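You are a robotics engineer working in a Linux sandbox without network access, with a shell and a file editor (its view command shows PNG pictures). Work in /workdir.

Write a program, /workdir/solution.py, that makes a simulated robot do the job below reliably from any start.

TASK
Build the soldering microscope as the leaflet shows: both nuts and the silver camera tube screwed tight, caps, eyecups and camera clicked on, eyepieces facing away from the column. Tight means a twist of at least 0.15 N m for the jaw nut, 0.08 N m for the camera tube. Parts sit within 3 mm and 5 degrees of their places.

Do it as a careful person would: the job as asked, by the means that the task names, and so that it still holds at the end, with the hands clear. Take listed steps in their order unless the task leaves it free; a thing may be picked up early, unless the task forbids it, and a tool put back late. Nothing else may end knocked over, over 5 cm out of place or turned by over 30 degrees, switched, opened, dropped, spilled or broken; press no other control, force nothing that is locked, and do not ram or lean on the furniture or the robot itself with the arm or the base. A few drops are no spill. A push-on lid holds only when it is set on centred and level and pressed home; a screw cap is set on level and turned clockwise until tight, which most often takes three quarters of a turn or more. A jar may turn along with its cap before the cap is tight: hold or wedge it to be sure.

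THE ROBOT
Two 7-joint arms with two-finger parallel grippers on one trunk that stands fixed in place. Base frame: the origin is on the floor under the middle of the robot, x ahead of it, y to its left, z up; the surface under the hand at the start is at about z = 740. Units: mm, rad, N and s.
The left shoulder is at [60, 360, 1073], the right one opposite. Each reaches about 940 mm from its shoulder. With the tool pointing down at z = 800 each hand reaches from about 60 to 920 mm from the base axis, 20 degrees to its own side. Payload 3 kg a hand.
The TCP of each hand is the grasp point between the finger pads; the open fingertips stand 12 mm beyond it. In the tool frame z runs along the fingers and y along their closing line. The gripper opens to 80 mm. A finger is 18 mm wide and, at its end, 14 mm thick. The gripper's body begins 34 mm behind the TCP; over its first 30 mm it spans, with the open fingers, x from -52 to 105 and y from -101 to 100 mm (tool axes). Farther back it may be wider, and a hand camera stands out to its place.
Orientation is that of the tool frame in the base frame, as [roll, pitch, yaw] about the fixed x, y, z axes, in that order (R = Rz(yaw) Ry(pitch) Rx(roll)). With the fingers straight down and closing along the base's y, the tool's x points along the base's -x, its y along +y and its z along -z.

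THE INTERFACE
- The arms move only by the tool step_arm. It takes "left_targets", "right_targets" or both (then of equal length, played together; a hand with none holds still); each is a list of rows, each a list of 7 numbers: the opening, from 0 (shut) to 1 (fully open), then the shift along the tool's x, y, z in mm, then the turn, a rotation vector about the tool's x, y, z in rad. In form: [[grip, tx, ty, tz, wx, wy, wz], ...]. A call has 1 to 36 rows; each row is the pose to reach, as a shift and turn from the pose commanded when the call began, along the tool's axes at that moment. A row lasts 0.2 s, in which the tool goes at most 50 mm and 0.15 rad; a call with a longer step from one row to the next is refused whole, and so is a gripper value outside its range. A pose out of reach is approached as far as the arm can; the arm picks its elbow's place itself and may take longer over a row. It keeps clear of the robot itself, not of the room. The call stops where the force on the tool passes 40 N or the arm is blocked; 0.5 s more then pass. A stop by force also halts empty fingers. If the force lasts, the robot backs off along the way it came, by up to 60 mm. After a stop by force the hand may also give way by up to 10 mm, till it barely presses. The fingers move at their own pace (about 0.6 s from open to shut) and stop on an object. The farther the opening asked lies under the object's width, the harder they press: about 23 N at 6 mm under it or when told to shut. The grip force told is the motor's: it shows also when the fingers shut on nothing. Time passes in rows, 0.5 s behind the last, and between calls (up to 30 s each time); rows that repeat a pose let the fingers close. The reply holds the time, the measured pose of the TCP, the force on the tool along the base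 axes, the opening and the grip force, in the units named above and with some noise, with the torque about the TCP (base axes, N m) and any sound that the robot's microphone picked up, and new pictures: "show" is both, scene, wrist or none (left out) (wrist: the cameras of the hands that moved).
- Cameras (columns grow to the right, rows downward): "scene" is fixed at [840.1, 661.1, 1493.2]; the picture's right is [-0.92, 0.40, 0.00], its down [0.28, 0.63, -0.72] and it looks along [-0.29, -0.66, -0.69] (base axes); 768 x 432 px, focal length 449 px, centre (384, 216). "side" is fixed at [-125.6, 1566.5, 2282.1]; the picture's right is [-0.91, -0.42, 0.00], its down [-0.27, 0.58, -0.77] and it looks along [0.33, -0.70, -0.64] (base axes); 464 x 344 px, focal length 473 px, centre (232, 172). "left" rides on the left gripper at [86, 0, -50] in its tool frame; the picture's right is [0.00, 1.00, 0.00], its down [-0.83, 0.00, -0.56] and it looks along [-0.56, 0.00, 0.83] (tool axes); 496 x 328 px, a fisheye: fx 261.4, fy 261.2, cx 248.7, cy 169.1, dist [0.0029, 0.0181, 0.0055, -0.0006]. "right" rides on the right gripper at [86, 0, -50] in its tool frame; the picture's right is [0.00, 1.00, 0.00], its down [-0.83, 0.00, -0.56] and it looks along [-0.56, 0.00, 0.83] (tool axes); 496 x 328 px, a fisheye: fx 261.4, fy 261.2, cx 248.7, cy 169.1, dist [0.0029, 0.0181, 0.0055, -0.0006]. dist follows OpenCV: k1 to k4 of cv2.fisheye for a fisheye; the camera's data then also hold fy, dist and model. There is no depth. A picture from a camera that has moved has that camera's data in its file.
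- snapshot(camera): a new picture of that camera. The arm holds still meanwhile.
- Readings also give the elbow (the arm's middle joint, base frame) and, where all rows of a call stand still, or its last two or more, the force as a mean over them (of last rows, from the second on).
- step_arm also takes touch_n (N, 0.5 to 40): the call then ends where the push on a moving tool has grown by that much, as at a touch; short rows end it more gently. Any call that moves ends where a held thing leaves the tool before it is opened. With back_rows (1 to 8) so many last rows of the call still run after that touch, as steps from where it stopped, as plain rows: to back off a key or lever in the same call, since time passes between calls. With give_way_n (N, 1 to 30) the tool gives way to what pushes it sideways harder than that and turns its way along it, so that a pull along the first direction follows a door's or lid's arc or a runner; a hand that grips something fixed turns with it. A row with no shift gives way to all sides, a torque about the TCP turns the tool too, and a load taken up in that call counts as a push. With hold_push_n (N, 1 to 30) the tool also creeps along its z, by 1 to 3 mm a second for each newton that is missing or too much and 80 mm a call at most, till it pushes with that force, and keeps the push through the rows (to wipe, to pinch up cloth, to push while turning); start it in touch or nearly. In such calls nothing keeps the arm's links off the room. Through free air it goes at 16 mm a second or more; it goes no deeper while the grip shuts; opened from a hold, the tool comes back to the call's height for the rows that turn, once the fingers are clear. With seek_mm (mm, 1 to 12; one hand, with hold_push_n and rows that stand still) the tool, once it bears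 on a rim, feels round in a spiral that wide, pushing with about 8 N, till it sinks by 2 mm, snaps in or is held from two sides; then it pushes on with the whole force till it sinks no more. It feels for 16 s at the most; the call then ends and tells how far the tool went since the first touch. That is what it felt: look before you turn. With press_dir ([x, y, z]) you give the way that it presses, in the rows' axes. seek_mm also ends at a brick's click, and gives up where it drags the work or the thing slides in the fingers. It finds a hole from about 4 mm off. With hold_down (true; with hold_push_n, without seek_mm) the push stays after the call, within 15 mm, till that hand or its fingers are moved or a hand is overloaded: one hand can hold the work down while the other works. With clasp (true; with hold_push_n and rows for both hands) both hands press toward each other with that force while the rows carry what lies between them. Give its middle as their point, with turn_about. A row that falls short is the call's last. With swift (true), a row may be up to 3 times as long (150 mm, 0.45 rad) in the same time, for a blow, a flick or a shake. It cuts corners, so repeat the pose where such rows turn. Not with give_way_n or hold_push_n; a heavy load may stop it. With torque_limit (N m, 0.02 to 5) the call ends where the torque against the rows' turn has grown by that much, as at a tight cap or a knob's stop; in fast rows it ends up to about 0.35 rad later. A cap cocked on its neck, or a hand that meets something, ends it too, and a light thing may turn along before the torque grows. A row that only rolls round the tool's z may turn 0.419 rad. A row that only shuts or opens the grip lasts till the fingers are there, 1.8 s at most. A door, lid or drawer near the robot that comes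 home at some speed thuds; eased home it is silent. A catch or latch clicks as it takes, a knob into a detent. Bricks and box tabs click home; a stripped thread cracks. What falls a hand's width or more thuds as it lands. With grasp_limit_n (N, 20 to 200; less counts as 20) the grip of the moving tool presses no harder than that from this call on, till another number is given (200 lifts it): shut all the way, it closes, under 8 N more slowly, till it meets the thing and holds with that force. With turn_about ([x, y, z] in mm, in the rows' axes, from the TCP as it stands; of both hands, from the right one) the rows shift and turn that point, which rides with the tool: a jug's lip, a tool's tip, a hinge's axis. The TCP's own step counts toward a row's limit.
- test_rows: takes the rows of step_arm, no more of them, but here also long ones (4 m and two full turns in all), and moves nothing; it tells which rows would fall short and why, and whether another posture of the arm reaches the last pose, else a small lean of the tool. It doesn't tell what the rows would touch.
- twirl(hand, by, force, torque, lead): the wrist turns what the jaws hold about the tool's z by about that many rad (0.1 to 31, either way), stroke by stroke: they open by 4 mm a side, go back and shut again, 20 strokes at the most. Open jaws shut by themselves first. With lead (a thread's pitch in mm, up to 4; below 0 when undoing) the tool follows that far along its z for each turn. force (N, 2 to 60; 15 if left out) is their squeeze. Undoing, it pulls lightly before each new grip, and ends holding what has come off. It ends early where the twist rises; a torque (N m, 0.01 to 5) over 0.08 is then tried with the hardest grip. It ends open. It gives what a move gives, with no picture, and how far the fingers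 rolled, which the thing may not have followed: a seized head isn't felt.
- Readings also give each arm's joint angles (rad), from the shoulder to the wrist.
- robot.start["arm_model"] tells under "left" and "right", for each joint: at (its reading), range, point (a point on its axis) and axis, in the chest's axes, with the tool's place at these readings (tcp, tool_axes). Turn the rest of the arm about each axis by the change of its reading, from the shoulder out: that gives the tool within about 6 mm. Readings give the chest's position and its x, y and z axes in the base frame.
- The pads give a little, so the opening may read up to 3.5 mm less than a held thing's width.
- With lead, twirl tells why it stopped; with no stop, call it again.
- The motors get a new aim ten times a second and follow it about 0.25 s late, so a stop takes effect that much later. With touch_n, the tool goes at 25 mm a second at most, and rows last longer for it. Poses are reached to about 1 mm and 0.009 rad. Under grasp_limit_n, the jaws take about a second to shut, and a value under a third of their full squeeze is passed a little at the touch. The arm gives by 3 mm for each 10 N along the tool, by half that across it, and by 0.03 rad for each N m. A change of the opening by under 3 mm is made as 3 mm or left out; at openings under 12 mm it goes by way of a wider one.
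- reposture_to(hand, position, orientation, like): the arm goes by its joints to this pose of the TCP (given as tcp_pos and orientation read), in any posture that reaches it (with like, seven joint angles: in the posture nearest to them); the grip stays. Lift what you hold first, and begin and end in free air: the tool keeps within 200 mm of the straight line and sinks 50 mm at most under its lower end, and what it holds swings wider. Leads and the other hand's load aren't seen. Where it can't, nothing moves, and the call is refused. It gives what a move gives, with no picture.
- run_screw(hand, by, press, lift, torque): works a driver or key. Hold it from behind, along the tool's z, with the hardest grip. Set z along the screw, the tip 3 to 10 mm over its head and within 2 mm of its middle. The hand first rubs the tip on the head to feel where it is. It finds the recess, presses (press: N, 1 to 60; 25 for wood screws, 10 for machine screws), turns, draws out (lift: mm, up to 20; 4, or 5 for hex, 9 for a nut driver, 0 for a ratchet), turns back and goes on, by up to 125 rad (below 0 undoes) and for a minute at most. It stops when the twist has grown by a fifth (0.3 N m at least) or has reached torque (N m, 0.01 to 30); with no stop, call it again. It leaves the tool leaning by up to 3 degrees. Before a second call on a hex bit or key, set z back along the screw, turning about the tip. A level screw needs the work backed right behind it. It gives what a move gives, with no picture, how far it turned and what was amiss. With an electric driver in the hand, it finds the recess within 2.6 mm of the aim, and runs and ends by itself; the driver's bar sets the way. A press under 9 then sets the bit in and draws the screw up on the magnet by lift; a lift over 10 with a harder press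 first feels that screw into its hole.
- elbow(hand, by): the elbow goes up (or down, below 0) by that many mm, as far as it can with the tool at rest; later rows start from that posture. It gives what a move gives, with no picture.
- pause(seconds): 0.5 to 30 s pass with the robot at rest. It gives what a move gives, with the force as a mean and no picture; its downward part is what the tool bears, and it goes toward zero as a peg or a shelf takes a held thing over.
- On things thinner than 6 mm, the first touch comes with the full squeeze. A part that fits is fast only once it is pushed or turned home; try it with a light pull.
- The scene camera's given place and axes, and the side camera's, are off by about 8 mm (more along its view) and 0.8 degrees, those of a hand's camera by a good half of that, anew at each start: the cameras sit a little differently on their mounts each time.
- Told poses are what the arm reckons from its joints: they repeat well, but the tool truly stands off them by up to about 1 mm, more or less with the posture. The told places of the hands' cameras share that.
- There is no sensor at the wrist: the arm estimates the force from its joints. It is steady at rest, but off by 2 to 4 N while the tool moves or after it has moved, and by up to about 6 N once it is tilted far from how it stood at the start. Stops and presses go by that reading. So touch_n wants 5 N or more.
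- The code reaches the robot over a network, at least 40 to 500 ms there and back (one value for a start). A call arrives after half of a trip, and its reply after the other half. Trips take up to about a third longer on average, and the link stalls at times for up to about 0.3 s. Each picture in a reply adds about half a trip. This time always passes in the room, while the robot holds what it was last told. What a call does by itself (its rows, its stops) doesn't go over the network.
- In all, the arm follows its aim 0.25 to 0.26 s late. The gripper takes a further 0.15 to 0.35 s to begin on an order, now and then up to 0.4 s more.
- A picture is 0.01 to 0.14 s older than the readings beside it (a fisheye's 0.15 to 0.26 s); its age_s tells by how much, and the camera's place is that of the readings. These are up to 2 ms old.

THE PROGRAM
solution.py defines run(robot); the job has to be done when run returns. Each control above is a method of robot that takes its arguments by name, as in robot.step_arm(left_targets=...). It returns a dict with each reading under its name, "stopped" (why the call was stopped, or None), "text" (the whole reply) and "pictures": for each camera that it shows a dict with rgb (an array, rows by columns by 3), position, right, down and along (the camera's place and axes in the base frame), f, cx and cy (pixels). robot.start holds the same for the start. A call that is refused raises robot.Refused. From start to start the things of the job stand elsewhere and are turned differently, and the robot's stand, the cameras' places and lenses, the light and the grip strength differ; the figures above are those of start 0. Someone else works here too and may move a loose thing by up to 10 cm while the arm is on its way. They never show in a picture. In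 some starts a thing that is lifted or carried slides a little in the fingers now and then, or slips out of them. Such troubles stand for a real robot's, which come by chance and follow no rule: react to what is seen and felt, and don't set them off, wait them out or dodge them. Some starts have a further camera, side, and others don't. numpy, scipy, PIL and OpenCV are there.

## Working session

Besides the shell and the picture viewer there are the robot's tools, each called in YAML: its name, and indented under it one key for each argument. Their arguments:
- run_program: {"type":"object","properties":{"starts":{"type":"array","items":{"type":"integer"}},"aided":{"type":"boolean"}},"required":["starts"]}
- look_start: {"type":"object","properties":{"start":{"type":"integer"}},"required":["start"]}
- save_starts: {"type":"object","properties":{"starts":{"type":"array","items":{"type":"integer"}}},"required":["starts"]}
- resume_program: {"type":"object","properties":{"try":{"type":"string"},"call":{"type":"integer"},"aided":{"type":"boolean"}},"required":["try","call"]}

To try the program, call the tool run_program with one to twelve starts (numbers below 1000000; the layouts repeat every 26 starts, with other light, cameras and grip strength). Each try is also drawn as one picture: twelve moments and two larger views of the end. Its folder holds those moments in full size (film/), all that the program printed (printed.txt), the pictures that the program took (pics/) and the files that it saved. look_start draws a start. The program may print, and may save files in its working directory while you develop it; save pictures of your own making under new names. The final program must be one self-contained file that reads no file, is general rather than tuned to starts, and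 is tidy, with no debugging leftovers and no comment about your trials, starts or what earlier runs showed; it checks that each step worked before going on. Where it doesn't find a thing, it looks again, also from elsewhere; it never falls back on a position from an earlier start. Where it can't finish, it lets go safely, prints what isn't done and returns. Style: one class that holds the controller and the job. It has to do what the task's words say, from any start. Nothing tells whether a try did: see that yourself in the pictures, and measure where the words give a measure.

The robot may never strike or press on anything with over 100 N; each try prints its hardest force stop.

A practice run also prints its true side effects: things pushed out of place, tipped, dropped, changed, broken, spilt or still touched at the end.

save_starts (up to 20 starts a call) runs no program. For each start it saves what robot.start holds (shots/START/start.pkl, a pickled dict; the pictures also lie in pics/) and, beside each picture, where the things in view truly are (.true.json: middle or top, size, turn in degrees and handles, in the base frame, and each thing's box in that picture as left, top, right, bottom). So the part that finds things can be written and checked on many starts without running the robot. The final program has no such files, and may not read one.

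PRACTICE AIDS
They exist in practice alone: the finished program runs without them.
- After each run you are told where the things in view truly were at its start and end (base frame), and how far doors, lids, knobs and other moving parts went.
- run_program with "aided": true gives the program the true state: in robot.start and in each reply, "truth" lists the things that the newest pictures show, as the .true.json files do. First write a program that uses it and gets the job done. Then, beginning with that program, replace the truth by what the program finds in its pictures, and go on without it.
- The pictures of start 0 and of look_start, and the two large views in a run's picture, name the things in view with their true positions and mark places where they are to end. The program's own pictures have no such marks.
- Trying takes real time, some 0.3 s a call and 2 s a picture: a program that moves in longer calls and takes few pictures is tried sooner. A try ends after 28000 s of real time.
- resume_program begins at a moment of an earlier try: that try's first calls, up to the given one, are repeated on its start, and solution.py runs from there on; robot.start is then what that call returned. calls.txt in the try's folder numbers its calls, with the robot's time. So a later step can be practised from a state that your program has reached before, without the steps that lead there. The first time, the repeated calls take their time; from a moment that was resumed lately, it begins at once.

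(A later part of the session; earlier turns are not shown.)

run_program:
  starts: [148,149,150,152,153,155,156,157,158,159]

```text
start 148: the program ran to its end; ended at 1287 s after 546 calls; force stops 0; side effects: ms column on the floor; picture: runs/042_start148/film.png
truly, at the start (base frame, mm): microscope base middle [700.0, 65.0, 775.0], turned -99.0 degrees; board holder middle [661.0, 284.0, 758.0], turned -88.0 degrees; phone circuit board middle [561.0, 247.0, 754.0], turned -114.0 degrees; holder jaw middle [848.0, 265.0, 745.0], turned 170.0 degrees; holder jaw middle [610.0, 415.0, 745.0], turned -93.0 degrees; square column middle [739.0, 251.0, 845.0], turned -90.0 degrees; height sleeve middle [907.0, 185.0, 775.0], turned 65.0 degrees; focus arm middle [785.0, 464.0, 769.0], turned 135.0 degrees; ring light middle [725.0, -136.0, 758.0], turned -81.0 degrees; objective lens middle [528.0, -403.0, 754.0], turned -171.0 degrees; microscope head middle [843.0, -157.0, 806.0], turned -84.0 degrees; eyepiece middle [747.0, -215.0, 763.0], turned -152.0 degrees; eyepiece middle [596.0, -163.0, 763.0], turned -161.0 degrees; jaw nut middle [619.0, -87.0, 747.0], turned -67.0 degrees; jaw nut middle [524.0, 45.0, 747.0], turned -17.0 degrees; column cap middle [528.0, 433.0, 748.0], turned -137.0 degrees
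truly, at the end (base frame, mm): microscope base middle [700.0, 65.0, 775.0], turned -99.0 degrees; board holder middle [675.0, 69.0, 778.0], turned 81.0 degrees; phone circuit board middle [675.0, 69.0, 780.0], turned -99.0 degrees; holder jaw middle [682.0, 112.0, 785.0], turned 82.0 degrees; holder jaw middle [669.0, 26.0, 785.0], turned -98.0 degrees; square column middle [292.0, 167.0, 10.0], turned 145.0 degrees; height sleeve middle [907.0, 185.0, 775.0], turned 65.0 degrees; focus arm middle [785.0, 464.0, 769.0], turned 135.0 degrees; ring light middle [725.0, -136.0, 758.0], turned -81.0 degrees; objective lens middle [528.0, -403.0, 754.0], turned -171.0 degrees; microscope head middle [843.0, -157.0, 806.0], turned -84.0 degrees; eyepiece middle [747.0, -215.0, 763.0], turned -152.0 degrees; eyepiece middle [596.0, -163.0, 763.0], turned -161.0 degrees; jaw nut middle [683.0, 115.0, 797.0], turned 5.0 degrees; jaw nut middle [668.0, 22.0, 797.0], turned -63.0 degrees; column cap middle [528.0, 433.0, 748.0], turned -137.0 degrees
Stopped, as no clear way for the left arm. Not done: column, sleeve, arm, cap, ring, lens, head, tube, camera, first eyepiece, second eyepiece, first cup, second cup.
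The arms are not parked, as no clear way for the left arm.
['column'] ROUBLE no clear way for the left arm; #546 TROUBLE no clear way for the left arm; #546 TROUBLE no clear way for the left arm; #546 TROUBLE no clear way for the left arm; #546 TROUBLE no clear way for the left arm; #546 TROUBLE no clear way for the left arm; #546 TROUBLE no clear way for the left arm
calls 546 clock 1286.9 cpu 247

start 149: the program ran to its end; ended at 2555 s after 1139 calls; force stops 0; side effects: none; picture: runs/042_start149/film.png
truly, at the start (base frame, mm): microscope base middle [535.0, 26.0, 775.0], turned -90.0 degrees; board holder middle [461.0, 275.0, 758.0], turned -78.0 degrees; phone circuit board middle [352.0, 141.0, 754.0], turned -84.0 degrees; holder jaw middle [324.0, 239.0, 745.0], turned -17.0 degrees; holder jaw middle [437.0, 454.0, 745.0], turned -137.0 degrees; square column middle [565.0, 203.0, 845.0], turned -59.0 degrees; height sleeve middle [737.0, 229.0, 775.0], turned -165.0 degrees; focus arm middle [567.0, 427.0, 769.0], turned 175.0 degrees; ring light middle [469.0, -404.0, 758.0], turned -10.0 degrees; objective lens middle [383.0, -342.0, 754.0], turned -156.0 degrees; microscope head middle [626.0, -156.0, 806.0], turned -96.0 degrees; eyepiece middle [354.0, -253.0, 763.0], turned -154.0 degrees; eyepiece middle [494.0, -301.0, 763.0], turned -149.0 degrees; jaw nut middle [323.0, 25.0, 747.0], turned -166.0 degrees; jaw nut middle [371.0, -49.0, 747.0], turned -168.0 degrees; column cap middle [729.0, 101.0, 748.0], turned -37.0 degrees
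truly, at the end (base frame, mm): microscope base middle [535.0, 26.0, 775.0], turned -90.0 degrees; board holder middle [510.0, 26.0, 778.0], turned -90.0 degrees; phone circuit board middle [509.0, 26.0, 780.0], turned -90.0 degrees; holder jaw middle [509.0, -17.0, 785.0], turned -90.0 degrees; holder jaw middle [509.0, 70.0, 785.0], turned 90.0 degrees; square column middle [619.0, 26.0, 860.0], turned -90.0 degrees; height sleeve middle [619.0, 26.0, 845.0], turned 120.0 degrees; focus arm middle [556.0, 26.0, 908.0], turned -90.0 degrees; ring light middle [509.0, 26.0, 886.0], turned 20.0 degrees; objective lens middle [510.0, 27.0, 901.0], turned -97.0 degrees; microscope head middle [498.0, 26.0, 956.0], turned -89.0 degrees; eyepiece middle [457.0, 57.0, 1012.0], turned 176.0 degrees; eyepiece middle [458.0, -5.0, 1012.0], turned -73.0 degrees; jaw nut middle [510.0, 73.0, 797.0], turned -143.0 degrees; jaw nut middle [510.0, -21.0, 797.0], turned 136.0 degrees; column cap middle [618.0, 26.0, 956.0], turned 90.0 degrees
['board', 'cap', 'cap'] 
calls 1139 clock 2554.9 cpu 449

start 150: the program ran to its end; ended at 2188 s after 1030 calls; force stops 1, the hardest at 40 N; side effects: none; picture: runs/042_start150/film.png
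truly, at the start (base frame, mm): microscope base middle [547.0, 4.0, 775.0], turned -96.0 degrees; board holder middle [461.0, 255.0, 758.0], turned -85.0 degrees; phone circuit board middle [354.0, 215.0, 754.0], turned -88.0 degrees; holder jaw middle [389.0, 389.0, 745.0], turned -161.0 degrees; holder jaw middle [341.0, 326.0, 745.0], turned -73.0 degrees; square column middle [607.0, 163.0, 845.0], turned -89.0 degrees; height sleeve middle [756.0, 83.0, 775.0], turned -27.0 degrees; focus arm middle [666.0, 339.0, 769.0], turned -145.0 degrees; ring light middle [664.0, -296.0, 758.0], turned -90.0 degrees; objective lens middle [417.0, -286.0, 754.0], turned 63.0 degrees; microscope head middle [589.0, -189.0, 806.0], turned -90.0 degrees; eyepiece middle [475.0, -409.0, 763.0], turned -170.0 degrees; eyepiece middle [363.0, -49.0, 763.0], turned -129.0 degrees; jaw nut middle [343.0, 100.0, 747.0], turned 93.0 degrees; jaw nut middle [429.0, -180.0, 747.0], turned -138.0 degrees; column cap middle [534.0, 144.0, 748.0], turned 61.0 degrees
truly, at the end (base frame, mm): microscope base middle [547.0, 4.0, 775.0], turned -96.0 degrees; board holder middle [523.0, 7.0, 778.0], turned -97.0 degrees; phone circuit board middle [522.0, 8.0, 780.0], turned -97.0 degrees; holder jaw middle [527.0, 51.0, 785.0], turned 83.0 degrees; holder jaw middle [517.0, -35.0, 785.0], turned -97.0 degrees; square column middle [631.0, -5.0, 860.0], turned -96.0 degrees; height sleeve middle [632.0, -5.0, 845.0], turned -20.0 degrees; focus arm middle [568.0, 1.0, 908.0], turned -96.0 degrees; ring light middle [522.0, 6.0, 886.0], turned 159.0 degrees; objective lens middle [523.0, 7.0, 901.0], turned 99.0 degrees; microscope head middle [511.0, 8.0, 956.0], turned -95.0 degrees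; eyepiece middle [468.0, -20.0, 1012.0], turned -76.0 degrees; eyepiece middle [473.0, 42.0, 1012.0], turned -159.0 degrees; jaw nut middle [517.0, -39.0, 797.0], turned -17.0 degrees; jaw nut middle [528.0, 54.0, 797.0], turned 119.0 degrees; column cap middle [630.0, -5.0, 956.0], turned -6.0 degrees
['holder', 'nut', 'head'] #911 TROUBLE the eyepiece is not where it was; #968 TROUBLE the left hand stopped short: stopped in row 1 (left hand): the force on the tool passed its limit at 40 N (the readings are from after the stop); the commanded pose is now the measured one
calls 1030 clock 2188.4 cpu 454

start 152: the program ran to its end; ended at 2048 s after 1012 calls; force stops 0; side effects: none; picture: runs/042_start152/film.png
truly, at the start (base frame, mm): microscope base middle [617.0, 71.0, 775.0], turned -91.0 degrees; board holder middle [549.0, 373.0, 758.0], turned 4.0 degrees; phone circuit board middle [449.0, 231.0, 754.0], turned -84.0 degrees; holder jaw middle [542.0, 473.0, 745.0], turned -45.0 degrees; holder jaw middle [556.0, 295.0, 745.0], turned -112.0 degrees; square column middle [819.0, 146.0, 845.0], turned -90.0 degrees; height sleeve middle [715.0, 295.0, 775.0], turned -152.0 degrees; focus arm middle [871.0, 366.0, 769.0], turned 110.0 degrees; ring light middle [711.0, -220.0, 758.0], turned -96.0 degrees; objective lens middle [616.0, -340.0, 754.0], turned 60.0 degrees; microscope head middle [718.0, -120.0, 806.0], turned -87.0 degrees; eyepiece middle [408.0, 106.0, 763.0], turned 7.0 degrees; eyepiece middle [808.0, -32.0, 763.0], turned -141.0 degrees; jaw nut middle [426.0, 302.0, 747.0], turned 51.0 degrees; jaw nut middle [535.0, -76.0, 747.0], turned 53.0 degrees; column cap middle [437.0, -108.0, 748.0], turned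 -179.0 degrees
truly, at the end (base frame, mm): microscope base middle [617.0, 71.0, 775.0], turned -91.0 degrees; board holder middle [592.0, 71.0, 778.0], turned 88.0 degrees; phone circuit board middle [592.0, 72.0, 780.0], turned -91.0 degrees; holder jaw middle [591.0, 29.0, 785.0], turned -92.0 degrees; holder jaw middle [593.0, 115.0, 785.0], turned 89.0 degrees; square column middle [701.0, 69.0, 860.0], turned -91.0 degrees; height sleeve middle [702.0, 70.0, 845.0], turned 162.0 degrees; focus arm middle [638.0, 71.0, 908.0], turned -91.0 degrees; ring light middle [592.0, 72.0, 886.0], turned -145.0 degrees; objective lens middle [593.0, 73.0, 901.0], turned 126.0 degrees; microscope head middle [581.0, 74.0, 956.0], turned -91.0 degrees; eyepiece middle [539.0, 44.0, 1012.0], turned -87.0 degrees; eyepiece middle [541.0, 106.0, 1012.0], turned -28.0 degrees; jaw nut middle [591.0, 25.0, 797.0], turned -103.0 degrees; jaw nut middle [594.0, 118.0, 797.0], turned 168.0 degrees; column cap middle [700.0, 70.0, 956.0], turned -91.0 degrees
['nut', 'cap', 'ring', 'lens'] #575 TROUBLE the cap is not where it was
calls 1012 clock 2047.6 cpu 390

start 153: the program ran to its end; ended at 2065 s after 1017 calls; force stops 0; side effects: none; picture: runs/042_start153/film.png
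truly, at the start (base frame, mm): microscope base middle [558.0, 12.0, 775.0], turned -96.0 degrees; board holder middle [527.0, 428.0, 758.0], turned 88.0 degrees; phone circuit board middle [449.0, 191.0, 754.0], turned -100.0 degrees; holder jaw middle [537.0, 279.0, 745.0], turned 28.0 degrees; holder jaw middle [426.0, 310.0, 745.0], turned 36.0 degrees; square column middle [621.0, 191.0, 845.0], turned -86.0 degrees; height sleeve middle [525.0, 161.0, 775.0], turned 75.0 degrees; focus arm middle [845.0, 199.0, 769.0], turned 68.0 degrees; ring light middle [784.0, -38.0, 758.0], turned 56.0 degrees; objective lens middle [618.0, -388.0, 754.0], turned 116.0 degrees; microscope head middle [627.0, -155.0, 806.0], turned -87.0 degrees; eyepiece middle [538.0, -145.0, 763.0], turned 17.0 degrees; eyepiece middle [612.0, -312.0, 763.0], turned -113.0 degrees; jaw nut middle [379.0, -98.0, 747.0], turned -174.0 degrees; jaw nut middle [356.0, 81.0, 747.0], turned 105.0 degrees; column cap middle [620.0, 280.0, 748.0], turned 12.0 degrees
truly, at the end (base frame, mm): microscope base middle [558.0, 12.0, 775.0], turned -96.0 degrees; board holder middle [533.0, 14.0, 778.0], turned 84.0 degrees; phone circuit board middle [533.0, 14.0, 780.0], turned -96.0 degrees; holder jaw middle [538.0, 56.0, 785.0], turned 84.0 degrees; holder jaw middle [529.0, -29.0, 785.0], turned -97.0 degrees; square column middle [642.0, 3.0, 860.0], turned -96.0 degrees; height sleeve middle [643.0, 3.0, 845.0], turned -110.0 degrees; focus arm middle [579.0, 10.0, 908.0], turned -96.0 degrees; ring light middle [534.0, 15.0, 886.0], turned -158.0 degrees; objective lens middle [534.0, 15.0, 901.0], turned -178.0 degrees; microscope head middle [522.0, 15.0, 956.0], turned -94.0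 degrees; eyepiece middle [483.0, 49.0, 1012.0], turned 100.0 degrees; eyepiece middle [479.0, -13.0, 1012.0], turned -49.0 degrees; jaw nut middle [528.0, -33.0, 797.0], turned -61.0 degrees; jaw nut middle [538.0, 61.0, 797.0], turned 151.0 degrees; column cap middle [641.0, 4.0, 956.0], turned -96.0 degrees
['camera', 'eyepiece'] 
calls 1017 clock 2065.1 cpu 408

start 155: the program ran to its end; ended at 2541 s after 1062 calls; force stops 0; side effects: none; picture: runs/042_start155/film.png
truly, at the start (base frame, mm): microscope base middle [560.0, -3.0, 775.0], turned -84.0 degrees; board holder middle [457.0, 264.0, 758.0], turned -91.0 degrees; phone circuit board middle [343.0, 186.0, 754.0], turned -122.0 degrees; holder jaw middle [334.0, 274.0, 745.0], turned 150.0 degrees; holder jaw middle [442.0, 390.0, 745.0], turned 128.0 degrees; square column middle [681.0, 164.0, 845.0], turned -84.0 degrees; height sleeve middle [688.0, 310.0, 775.0], turned 64.0 degrees; focus arm middle [567.0, 421.0, 769.0], turned -162.0 degrees; ring light middle [504.0, -391.0, 758.0], turned -5.0 degrees; objective lens middle [652.0, -290.0, 754.0], turned -177.0 degrees; microscope head middle [493.0, -188.0, 806.0], turned -95.0 degrees; eyepiece middle [394.0, -61.0, 763.0], turned 10.0 degrees; eyepiece middle [574.0, -357.0, 763.0], turned -145.0 degrees; jaw nut middle [372.0, 390.0, 747.0], turned -176.0 degrees; jaw nut middle [375.0, 72.0, 747.0], turned -101.0 degrees; column cap middle [519.0, 137.0, 748.0], turned 79.0 degrees
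truly, at the end (base frame, mm): microscope base middle [560.0, -3.0, 775.0], turned -84.0 degrees; board holder middle [535.0, -5.0, 778.0], turned 96.0 degrees; phone circuit board middle [535.0, -5.0, 780.0], turned -85.0 degrees; holder jaw middle [539.0, -48.0, 785.0], turned -84.0 degrees; holder jaw middle [531.0, 37.0, 785.0], turned 96.0 degrees; square column middle [644.0, 6.0, 860.0], turned -174.0 degrees; height sleeve middle [644.0, 6.0, 845.0], turned -142.0 degrees; focus arm middle [581.0, 0.0, 908.0], turned -84.0 degrees; ring light middle [533.0, -5.0, 886.0], turned -28.0 degrees; objective lens middle [532.0, -5.0, 901.0], turned -157.0 degrees; microscope head middle [527.0, 5.0, 956.0], turned -159.0 degrees; eyepiece middle [394.0, -61.0, 763.0], turned 10.0 degrees; eyepiece middle [574.0, -357.0, 763.0], turned -145.0 degrees; jaw nut middle [531.0, 42.0, 797.0], turned 121.0 degrees; jaw nut middle [540.0, -52.0, 797.0], turned -21.0 degrees; column cap middle [643.0, 7.0, 956.0], turned -174.0 degrees
Stopped, as a tube is not found. Not done: tube, camera, first eyepiece, second eyepiece, first cup, second cup.
['ring'] #755 TROUBLE it has come off its stud
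calls 1062 clock 2541.2 cpu 408

start 156: the program ran to its end; ended at 959 s after 370 calls; force stops 0; side effects: none; picture: runs/042_start156/film.png
truly, at the start (base frame, mm): microscope base middle [581.0, -29.0, 775.0], turned -87.0 degrees; board holder middle [540.0, 263.0, 758.0], turned 55.0 degrees; phone circuit board middle [411.0, 151.0, 754.0], turned -99.0 degrees; holder jaw middle [541.0, 398.0, 745.0], turned 149.0 degrees; holder jaw middle [562.0, 145.0, 745.0], turned -2.0 degrees; square column middle [672.0, 153.0, 845.0], turned -84.0 degrees; height sleeve middle [376.0, -44.0, 775.0], turned -113.0 degrees; focus arm middle [817.0, 225.0, 769.0], turned 118.0 degrees; ring light middle [663.0, -347.0, 758.0], turned -34.0 degrees; objective lens middle [523.0, -427.0, 754.0], turned -87.0 degrees; microscope head middle [659.0, -211.0, 806.0], turned -75.0 degrees; eyepiece middle [780.0, 29.0, 763.0], turned -21.0 degrees; eyepiece middle [407.0, -263.0, 763.0], turned -179.0 degrees; jaw nut middle [565.0, -313.0, 747.0], turned 55.0 degrees; jaw nut middle [456.0, -268.0, 747.0], turned -110.0 degrees; column cap middle [493.0, 129.0, 748.0], turned 97.0 degrees
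truly, at the end (base frame, mm): microscope base middle [581.0, -29.0, 775.0], turned -87.0 degrees; board holder middle [556.0, -31.0, 778.0], turned 93.0 degrees; phone circuit board middle [419.0, 146.0, 754.0], turned -99.0 degrees; holder jaw middle [541.0, 398.0, 745.0], turned 149.0 degrees; holder jaw middle [562.0, 145.0, 745.0], turned -2.0 degrees; square column middle [672.0, 153.0, 845.0], turned -84.0 degrees; height sleeve middle [376.0, -44.0, 775.0], turned -113.0 degrees; focus arm middle [817.0, 225.0, 769.0], turned 118.0 degrees; ring light middle [663.0, -347.0, 758.0], turned -34.0 degrees; objective lens middle [523.0, -427.0, 754.0], turned -87.0 degrees; microscope head middle [659.0, -211.0, 806.0], turned -75.0 degrees; eyepiece middle [780.0, 29.0, 763.0], turned -21.0 degrees; eyepiece middle [407.0, -263.0, 763.0], turned -179.0 degrees; jaw nut middle [565.0, -313.0, 747.0], turned 55.0 degrees; jaw nut middle [456.0, -268.0, 747.0], turned -110.0 degrees; column cap middle [493.0, 129.0, 748.0], turned 97.0 degrees
Stopped, as a board is not found. Not done: board, first jaw, second jaw, first nut, second nut, column, sleeve, arm, cap, ring, lens, head, tube, camera, first eyepiece, second eyepiece, first cup, second cup.
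['board'] 
calls 370 clock 959.1 cpu 336

start 157: the program ran to its end; ended at 2299 s after 1091 calls; force stops 0; side effects: none; picture: runs/042_start157/film.png
truly, at the start (base frame, mm): microscope base middle [629.0, 16.0, 775.0], turned -95.0 degrees; board holder middle [501.0, 372.0, 758.0], turned 93.0 degrees; phone circuit board middle [432.0, 167.0, 754.0], turned -71.0 degrees; holder jaw middle [357.0, 193.0, 745.0], turned -81.0 degrees; holder jaw middle [431.0, 348.0, 745.0], turned -166.0 degrees; square column middle [670.0, 190.0, 845.0], turned -120.0 degrees; height sleeve middle [409.0, 70.0, 775.0], turned 124.0 degrees; focus arm middle [690.0, 344.0, 769.0], turned 164.0 degrees; ring light middle [709.0, -304.0, 758.0], turned -169.0 degrees; objective lens middle [580.0, -311.0, 754.0], turned -43.0 degrees; microscope head middle [617.0, -159.0, 806.0], turned -101.0 degrees; eyepiece middle [750.0, -370.0, 763.0], turned -3.0 degrees; eyepiece middle [397.0, -346.0, 763.0], turned 25.0 degrees; jaw nut middle [489.0, -131.0, 747.0], turned 101.0 degrees; jaw nut middle [555.0, 202.0, 747.0], turned 98.0 degrees; column cap middle [418.0, -177.0, 748.0], turned 43.0 degrees
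truly, at the end (base frame, mm): microscope base middle [629.0, 15.0, 775.0], turned -95.0 degrees; board holder middle [604.0, 17.0, 778.0], turned 84.0 degrees; phone circuit board middle [604.0, 17.0, 780.0], turned -96.0 degrees; holder jaw middle [608.0, 59.0, 785.0], turned 84.0 degrees; holder jaw middle [599.0, -26.0, 785.0], turned -95.0 degrees; square column middle [713.0, 8.0, 860.0], turned -95.0 degrees; height sleeve middle [713.0, 8.0, 845.0], turned -60.0 degrees; focus arm middle [650.0, 14.0, 908.0], turned -95.0 degrees; ring light middle [604.0, 19.0, 886.0], turned -128.0 degrees; objective lens middle [605.0, 19.0, 901.0], turned 23.0 degrees; microscope head middle [593.0, 21.0, 956.0], turned -94.0 degrees; eyepiece middle [550.0, -8.0, 1012.0], turned -150.0 degrees; eyepiece middle [554.0, 55.0, 1012.0], turned 40.0 degrees; jaw nut middle [608.0, 64.0, 797.0], turned 79.0 degrees; jaw nut middle [599.0, -30.0, 797.0], turned 104.0 degrees; column cap middle [711.0, 9.0, 956.0], turned 85.0 degrees
['arm', 'eyepiece', 'eyepiece'] 
calls 1091 clock 2299.1 cpu 428

start 158: the program ran to its end; ended at 2147 s after 971 calls; force stops 0; side effects: none; picture: runs/042_start158/film.png
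truly, at the start (base frame, mm): microscope base middle [566.0, 10.0, 775.0], turned -87.0 degrees; board holder middle [505.0, 290.0, 758.0], turned -90.0 degrees; phone circuit board middle [415.0, 191.0, 754.0], turned -102.0 degrees; holder jaw middle [426.0, 371.0, 745.0], turned 153.0 degrees; holder jaw middle [401.0, 72.0, 745.0], turned -42.0 degrees; square column middle [714.0, 185.0, 845.0], turned -108.0 degrees; height sleeve middle [623.0, 172.0, 775.0], turned -66.0 degrees; focus arm middle [635.0, 294.0, 769.0], turned -79.0 degrees; ring light middle [414.0, -467.0, 758.0], turned -29.0 degrees; objective lens middle [490.0, -212.0, 754.0], turned -29.0 degrees; microscope head middle [679.0, -202.0, 806.0], turned -67.0 degrees; eyepiece middle [411.0, -373.0, 763.0], turned 16.0 degrees; eyepiece middle [707.0, -337.0, 763.0], turned 21.0 degrees; jaw nut middle [543.0, 160.0, 747.0], turned 36.0 degrees; jaw nut middle [389.0, -145.0, 747.0], turned -179.0 degrees; column cap middle [729.0, -3.0, 748.0], turned 14.0 degrees
truly, at the end (base frame, mm): microscope base middle [566.0, 11.0, 775.0], turned -87.0 degrees; board holder middle [541.0, 9.0, 778.0], turned -87.0 degrees; phone circuit board middle [541.0, 9.0, 780.0], turned -87.0 degrees; holder jaw middle [539.0, 52.0, 785.0], turned 93.0 degrees; holder jaw middle [542.0, -34.0, 785.0], turned -87.0 degrees; square column middle [650.0, 15.0, 860.0], turned -87.0 degrees; height sleeve middle [651.0, 15.0, 845.0], turned -48.0 degrees; focus arm middle [587.0, 12.0, 908.0], turned -87.0 degrees; ring light middle [540.0, 10.0, 886.0], turned 50.0 degrees; objective lens middle [541.0, 10.0, 901.0], turned 52.0 degrees; microscope head middle [529.0, 10.0, 956.0], turned -86.0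 degrees; eyepiece middle [490.0, -24.0, 1012.0], turned -142.0 degrees; eyepiece middle [486.0, 38.0, 1012.0], turned 136.0 degrees; jaw nut middle [539.0, 56.0, 797.0], turned 85.0 degrees; jaw nut middle [543.0, -38.0, 797.0], turned -80.0 degrees; column cap middle [649.0, 15.0, 956.0], turned 3.0 degrees
[] #103 TROUBLE the cap is not where it was
calls 971 clock 2146.7 cpu 349

start 159: the program ran to its end; ended at 1397 s after 773 calls; force stops 0; side effects: none; picture: runs/042_start159/film.png
truly, at the start (base frame, mm): microscope base middle [641.0, -67.0, 775.0], turned -87.0 degrees; board holder middle [518.0, 223.0, 758.0], turned 173.0 degrees; phone circuit board middle [510.0, 99.0, 754.0], turned -99.0 degrees; holder jaw middle [549.0, 347.0, 745.0], turned 169.0 degrees; holder jaw middle [491.0, 389.0, 745.0], turned -162.0 degrees; square column middle [765.0, 84.0, 845.0], turned -109.0 degrees; height sleeve middle [601.0, 86.0, 775.0], turned 135.0 degrees; focus arm middle [710.0, 274.0, 769.0], turned 90.0 degrees; ring light middle [762.0, -419.0, 758.0], turned 115.0 degrees; objective lens middle [596.0, -394.0, 754.0], turned 175.0 degrees; microscope head middle [698.0, -227.0, 806.0], turned -90.0 degrees; eyepiece middle [517.0, -210.0, 763.0], turned 98.0 degrees; eyepiece middle [678.0, -315.0, 763.0], turned 25.0 degrees; jaw nut middle [466.0, -42.0, 747.0], turned -81.0 degrees; jaw nut middle [417.0, -9.0, 747.0], turned 15.0 degrees; column cap middle [433.0, 61.0, 748.0], turned -100.0 degrees
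truly, at the end (base frame, mm): microscope base middle [641.0, -67.0, 775.0], turned -87.0 degrees; board holder middle [616.0, -68.0, 778.0], turned 93.0 degrees; phone circuit board middle [616.0, -68.0, 780.0], turned -87.0 degrees; holder jaw middle [614.0, -26.0, 785.0], turned 92.0 degrees; holder jaw middle [618.0, -111.0, 785.0], turned -87.0 degrees; square column middle [643.0, 141.0, 840.0], turned 0.0 degrees; height sleeve middle [493.0, 216.0, 775.0], turned 135.0 degrees; focus arm middle [505.0, 365.0, 769.0], turned -90.0 degrees; ring light middle [762.0, -419.0, 758.0], turned 115.0 degrees; objective lens middle [596.0, -394.0, 754.0], turned 175.0 degrees; microscope head middle [698.0, -227.0, 806.0], turned -90.0 degrees; eyepiece middle [517.0, -210.0, 763.0], turned 98.0 degrees; eyepiece middle [678.0, -315.0, 763.0], turned 25.0 degrees; jaw nut middle [618.0, -115.0, 797.0], turned 173.0 degrees; jaw nut middle [614.0, -21.0, 797.0], turned -53.0 degrees; column cap middle [433.0, 61.0, 748.0], turned -100.0 degrees
Stopped, as no clear way for the left arm. Not done: column, sleeve, arm, cap, ring, lens, head, tube, camera, first eyepiece, second eyepiece, first cup, second cup.
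The arms are not parked, as no clear way for the left arm.
['nut', 'nut', 'column'] ROUBLE no clear way for the left arm; #773 TROUBLE no clear way for the left arm; #773 TROUBLE no clear way for the left arm; #773 TROUBLE no clear way for the left arm; #773 TROUBLE no clear way for the left arm; #773 TROUBLE no clear way for the left arm; #773 TROUBLE no clear way for the left arm
calls 773 clock 1397.2 cpu 266
```

```bash
cd /workdir; grep -n "== before" runs/042_start155/trace.txt | sed -n 13,17p; awk '/== before tube/{f=1} f' runs/042_start155/trace.txt | head -90 | cut -c1-230
```

```text
911:== before lens call 596 clock 1393.7 cpu 190
959:== before head call 623 clock 1446.9 cpu 197
1007:== before tube call 650 clock 1521.3 cpu 225
1496:== before rest call 1062 clock 2541.2 cpu 408
1497:== before end call 1062 clock 2541.2 cpu 408
== before tube call 650 clock 1521.3 cpu 225
* pick tube [ 392.49 -287.54  753.3 ] left 75 [ 3.5  0.  21. ] 0.0 0.5 1.7
  #651 repos r [] p=[ 329.8 -370.  1300.1] F=[-1.3 -0.8  0.7] Tz=0.0 w=63.8 g=0.0 t=1527.8 
  #652 repos l [] p=[ 523.7  108.3 1211.2] F=[ 0.6 -0.3  0. ] Tz=-0.06 w=37.2 g=0.1 t=1530.3 
  #653 repos l [] p=[ 395.9 -267.   990.1] F=[ 1.8 -0.3  0.8] Tz=-0.21 w=37.2 g=0.1 t=1532.4 
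  #654 repos l [] p=[ 396.7 -266.8  827.7] F=[-1.  -2.3 -0.4] Tz=-0.11 w=37.2 g=0.0 t=1533.9 
  #655 step_ l ['show'] p=[ 396.8 -266.8  826.5] F=[-1.1 -1.3  0.1] Tz=-0.06 w=37.2 g=0.0 t=1535.4 
  [228] pick tube sup 0.58 seen 84 move [ 0.6  -0.06  0.25  0.   -0.    0.24] err [0.38 0.5  0.45]
  #656 step_ l ['show'] p=[ 396.9 -267.1  782.2] F=[-0.3 -0.2  2.3] Tz=-0.08 w=37.2 g=0.2 t=1537.3 
  [229] pick tube sup 0.56 seen 105 move [-0.29  0.1   0.1  -0.    0.    0.03] err [0.34 0.46 0.32]
  [230] pick tube sup 0.58 seen 189 move [ 0.14  0.02  0.04 -0.    0.   -0.01] err [0.29 0.36 0.3 ]
  #657 step_ l ['touch_n'] p=[ 396.5 -267.4  757.4] F=[-1.1  0.3  2.3] Tz=-0.05 w=37.2 g=0.0 t=1539.5 
  #658 step_ l [] p=[ 396.4 -267.3  757.2] F=[-1.   0.6  2.4] Tz=-0.02 w=25.7 g=42.8 t=1541.2 
  #659 step_ l [] p=[ 396.9 -267.3  771.6] F=[-0.5  0.1  0.2] Tz=-0.35 w=25.7 g=42.3 t=1542.7 
  #660 step_ l [] p=[ 396.5 -266.6  826.5] F=[-0.6 -0.8 -1.1] Tz=-0.09 w=25.7 g=43.2 t=1544.0 
  #661 step_ l ['show'] p=[ 396.6 -267.   826.7] F=[-0.8 -0.7 -1.1] Tz=-0.08 w=25.7 g=43.0 t=1545.5 
  [231] gauge tube sup 0.48 seen 93 move [ 0.05  0.07  0.04 -0.01  0.03  0.  ] err [0.18 0.17 0.17]
  [232] gauge tube sup 0.48 seen 92 move [ 0.38  0.16  0.1  -0.01  0.25 -0.01] err [0.43 0.24 0.36]
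  [233] gauge tube sup 0.48 seen 92 move [ 0.4   0.16  0.1  -0.01  0.26 -0.01] err [0.44 0.24 0.36]
  #662 repos l [] p=[ 372.7 -223.  1079.9] F=[1.  0.1 0.3] Tz=-0.32 w=25.7 g=43.3 t=1548.6 
  #663 repos l [] p=[ 552.7    0.1 1170.1] F=[ 1.7 -2.4  2.9] Tz=-0.44 w=25.7 g=42.9 t=1552.8 
  #664 repos l [] p=[ 552.5    0.2 1068.2] F=[ 1.7 -2.   3.9] Tz=-0.27 w=25.4 g=42.8 t=1554.2 
  #665 step_ l ['show'] p=[ 552.5    0.3 1068.6] F=[ 1.5 -1.8  4.1] Tz=-0.25 w=25.7 g=43.0 t=1555.7 
  #666 step_ l ['show'] p=[ 509.7   34.6 1068.3] F=[ 2.2 -1.9  1.8] Tz=-0.41 w=25.7 g=42.8 t=1557.8 
  #667 step_ l ['show'] p=[ 547.3   81.6 1068.8] F=[ 0.9 -2.4  1.4] Tz=-0.35 w=25.7 g=42.7 t=1559.7 
  #668 step_ l [] p=[ 552.7   -0.2 1068.8] F=[-0.9 -1.7  1.2] Tz=-0.28 w=25.4 g=43.5 t=1561.3 
  [234] gauge tube sup 0.56 seen 287 move [ 0.04  0.09  0.09 -0.   -0.28  0.03] err [0.21 0.19 0.2 ]
  [235] gauge tube sup 0.56 seen 286 move [ 0.06  0.11  0.14  0.   -0.31  0.03] err [0.28 0.21 0.26]
  [236] gauge tube sup 0.56 seen 286 move [ 0.06  0.11  0.14  0.   -0.3   0.03] err [0.28 0.21 0.26]
  [237] locate_work head sup 0.59 seen 397 move [ 0.19 -0.14 -0.27  0.08 -0.4  -0.4 ] err [0.3  0.3  0.34]
  [238] locate_work head sup 0.59 seen 396 move [ 0.2  -0.15 -0.26  0.09 -0.41  8.51] err [0.3  0.3  0.34]
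  [239] locate_work head sup 0.59 seen 396 move [ 0.18 -0.13 -0.29  0.06 -0.41 -9.3 ] err [0.3  0.3  0.34]
  [240] locate_work head sup 0.48 seen 384 move [ 0.42 -0.6  -0.59  0.05 -0.12 16.85] err [0.31 0.32 0.38]
  [241] locate_work head sup 0.06 seen 408 move [-2.08  0.35  0.2  -0.09  0.03 -5.95] err [0.4  0.48 0.56]
  [242] line_up head sup 0.59 seen 396 move [-0.01  0.01 -0.01 -0.04 -0.05  0.02] err [0.26 0.26 0.24]
  #669 step_ l [] p=[ 553.4    0.4 1031. ] F=[ 2.  -1.6  0.7] Tz=-0.35 w=25.4 g=43.0 t=1564.2 
  #670 step_ l ['show'] p=[ 553.1    0.2 1030.3] F=[ 1.7 -1.5  0.9] Tz=-0.31 w=25.4 g=43.3 t=1565.8 
  [243] gauge tube sup 0.46 seen 102 move [ 0.04  0.03  0.08 -0.   -0.2   0.  ] err [0.18 0.17 0.17]
  [244] gauge tube sup 0.46 seen 102 move [ 0.15  0.05  0.16 -0.   -0.5   0.  ] err [0.46 0.24 0.61]
  [245] gauge tube sup 0.46 seen 103 move [ 0.22  0.05 -0.03 -0.   -1.05  0.  ] err [0.48 0.24 0.69]
  #671 step_ l ['touch_n'] p=[ 553.    0. 1021.] F=[ 1.1 -1.9  2.2] Tz=-0.17 w=25.4 g=43.4 t=1567.6 
  #672 step_ l ['touch_n'] p=[ 553.5    0.  1014.2] F=[ 1.8 -2.7  3.2] Tz=-0.38 w=25.4 g=43.0 t=1570.3 stopped in row 7 (left hand): touch
  #673 step_ l [] p=[ 553.4    0.2 1014.6] F=[ 0.8 -3.9 -0.9] Tz=-0.44 w=25.4 g=42.3 t=1571.6 
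* inserted True [-0.15  0.24  3.42 -0.03  0.13 -0.25] []
  #674 step_ l [] p=[ 553.6    0.6 1014.9] F=[ 0.8 -3.3  1. ] Tz=-0.39 w=36.5 g=0.1 t=1573.3 
  #675 step_ l [] p=[ 553.6    0.1 1030. ] F=[ 2.6 -3.3  0.8] Tz=-0.67 w=36.5 g=0.0 t=1574.7 
  #676 step_ l [] p=[ 552.7   -0.2 1068.9] F=[ 0.3 -1.5  0.8] Tz=-0.34 w=36.5 g=0.1 t=1576.0 
  #677 step_ l ['show'] p=[ 552.5   -0.5 1069. ] F=[ 0.7 -1.8  0.7] Tz=-0.37 w=36.5 g=0.1 t=1577.5 
  #678 step_ l ['show'] p=[ 586.5   10.6 1069.8] F=[ 1.2 -1.7  2.5] Tz=-0.4 w=36.5 g=0.1 t=1579.3 
  #679 step_ l ['show'] p=[ 548.1   81.7 1069.7] F=[ 1.3 -0.7  1.4] Tz=-0.28 w=36.5 g=0.0 t=1581.4 
  #680 step_ l [] p=[ 552.2   -0.4 1069. ] F=[ 0.  -0.5  0.6] Tz=-0.11 w=36.5 g=0.1 t=1583.1 
  [246] locate_work head sup 0.48 seen 501 move [-0.04 -0.14 -0.08 -0.13 -0.18  0.6 ] err [0.31 0.29 0.34]
  [247] locate_work head sup 0.47 seen 516 move [ 0.06 -0.29  0.06  0.1  -0.27  9.23] err [0.31 0.29 0.34]
  [248] locate_work head sup 0.48 seen 502 move [-0.06 -0.13 -0.1  -0.16 -0.19 -8.3 ] err [0.31 0.29 0.34]
  [249] locate_work head sup 0.06 seen 512 move [ 1.44 -0.64  0.18  0.04  0.08 -1.4 ] err [0.39 0.37 0.55]
  [250] locate_work head sup 0.07 seen 504 move [-2.4  -0.36  0.37 -0.03  0.02 -5.39] err [0.39 0.39 0.51]
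  [251] check_seat tube sup 0.39 seen 209 move [ 0.21  0.04 -0.19  0.21 -0.08  0.  ] err [0.49 0.52 0.54]
* off tube [ 0.21  0.04 -0.19  0.21 -0.08  0.  ]
  #681 repos l [] p=[ 549.4   -2.9 1260.4] F=[-1.5 -0.5 -1.3] Tz=-0.23 w=36.5 g=0.0 t=1587.6 
  #682 repos l [] p=[ 549.7   -2.9 1075.6] F=[0.4 0.5 0.4] Tz=-0.08 w=36.5 g=0.0 t=1589.4 
  #683 step_ l ['show'] p=[ 549.7   -2.8 1075.6] F=[0.  0.6 0.4] Tz=-0.04 w=36.5 g=0.0 t=1590.9 
  #684 step_ l ['show'] p=[ 606.3   24.2 1077.6] F=[ 0.9 -0.4  0.7] Tz=-0.15 w=36.5 g=0.0 t=1593.3 
  #685 step_ l ['show'] p=[ 615.2  -50.8 1077.5] F=[-0.9  1.9  0.1] Tz=-0.22 w=36.5 g=0.1 t=1595.2 
  #686 step_ l [] p=[ 549.7   -2.8 1074.8] F=[ 0.5  0.4 -0.4] Tz=-0.21 w=36.5 g=0.1 t=1596.8 
  [252] locate_work head+tube sup 0.42 seen 799 move [-0.21  0.24 -0.11  0.27  0.31  0.13] err [0.26 0.26 0.26]
  [253] locate_work head+tube sup 0.42 seen 799 move [-0.21  0.23 -0.12  0.29  0.29  9.08] err [0.26 0.26 0.26]
  [254] locate_work head+tube sup 0.42 seen 799 move [-0.2   0.25 -0.11  0.26  0.33 -8.81] err [0.26 0.26 0.26]
  [255] locate_work head+tube sup 0.20 seen 804 move [ 0.01  1.8  -0.09 -1.18  0.39  9.07] err [0.28 0.27 0.28]
  [256] locate_work head+tube sup 0.20 seen 796 move [ 0.29 -3.12 -0.25  0.22  0.1  -7.68] err [0.28 0.28 0.28]
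  #687 step_ l [] p=[ 550.1   -2.4 1040.5] F=[ 0.7 -1.5 -0.3] Tz=-0.03 w=36.5 g=0.0 t=1599.7 
  #688 step_ l ['touch_n'] p=[ 551.1   -2.1 1020.1] F=[0.  0.  1.7] Tz=0.03 w=36.5 g=0.1 t=1601.4 
* screw left 0.0 -1.4 1.4 3.0
  #689 step_ l [] p=[ 550.7   -2.3 1019.9] F=[ 0.2  0.5 -2. ] Tz=-0.22 w=36.5 g=0.1 t=1604.2 
  #690 step_ l [] p=[ 550.9   -2.4 1020. ] F=[ 0.3  0.2 -1.9] Tz=-0.2 w=25.9 g=43.0 t=1605.8 
  #691 step_ l [] p=[ 550.7   -2.5 1019.7] F=[-0.1 -0.4  1.7] Tz=-0.07 w=25.9 g=43.2 t=1609.0 
  #692 step_ l [] p=[ 550.8   -2.5 1020.3] F=[-1.1  0.6  1.4] Tz=-0.2 w=37.0 g=0.0 t=1611.5 
* stroke 2.8 True 0.13
  #693 step_ l [] p=[ 550.9   -2.2 1019.7] F=[1.6 1.4 0.5] Tz=-0.14 w=37.0 g=0.0 t=1617.2 
  #694 step_ l [] p=[ 550.4   -2.5 1020. ] F=[0.6 0.6 0.9] Tz=-0.23 w=25.9 g=42.9 t=1619.0 
  #695 step_ l [] p=[ 550.5   -2.3 1019.7] F=[ 1.  -1.5 -0.5] Tz=-0.19 w=25.9 g=42.5 t=1622.0 
  #696 step_ l [] p=[ 550.4   -2.6 1020.2] F=[0.9 0.2 0.2] Tz=-0.07 w=37.0 g=0.0 t=1624.3 
* stroke 2.8 True -0.12
  #697 step_ l [] p=[ 551.    -2.2 1019.9] F=[ 0.2 -0.3  2.2] Tz=-0.16 w=37.0 g=0.1 t=1630.0 
  #698 step_ l [] p=[ 550.7   -2.3 1019.8] F=[-0.7 -0.2  2.4] Tz=-0.11 w=26.2 g=42.9 t=1631.8 
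  #699 step_ l [] p=[ 550.8   -2.7 1019.4] F=[-1.1  0.8  0.7] Tz=-0.16 w=26.2 g=43.0 t=1634.2 
  #700 step_ l [] p=[ 551.    -2.4 1019.3] F=[0.6 0.2 0.3] Tz=-0.03 w=37.2 g=0.0 t=1635.7 
* stroke 2.8 True -0.13
  #701 step_ l [] p=[ 551.2   -2.  1019.2] F=[ 1.5 -0.5  0.2] Tz=-0.08 w=37.2 g=0.2 t=1641.4 
  #702 step_ l [] p=[ 550.8   -2.1 1019.4] F=[ 0.3 -0.7  0.4] Tz=-0.09 w=26.2 g=42.8 t=1643.0 
  #703 step_ l [] p=[ 550.7   -3.  1018.9] F=[ 1.6 -1.7  0.4] Tz=-0.1 w=26.2 g=43.2 t=1645.3 
```

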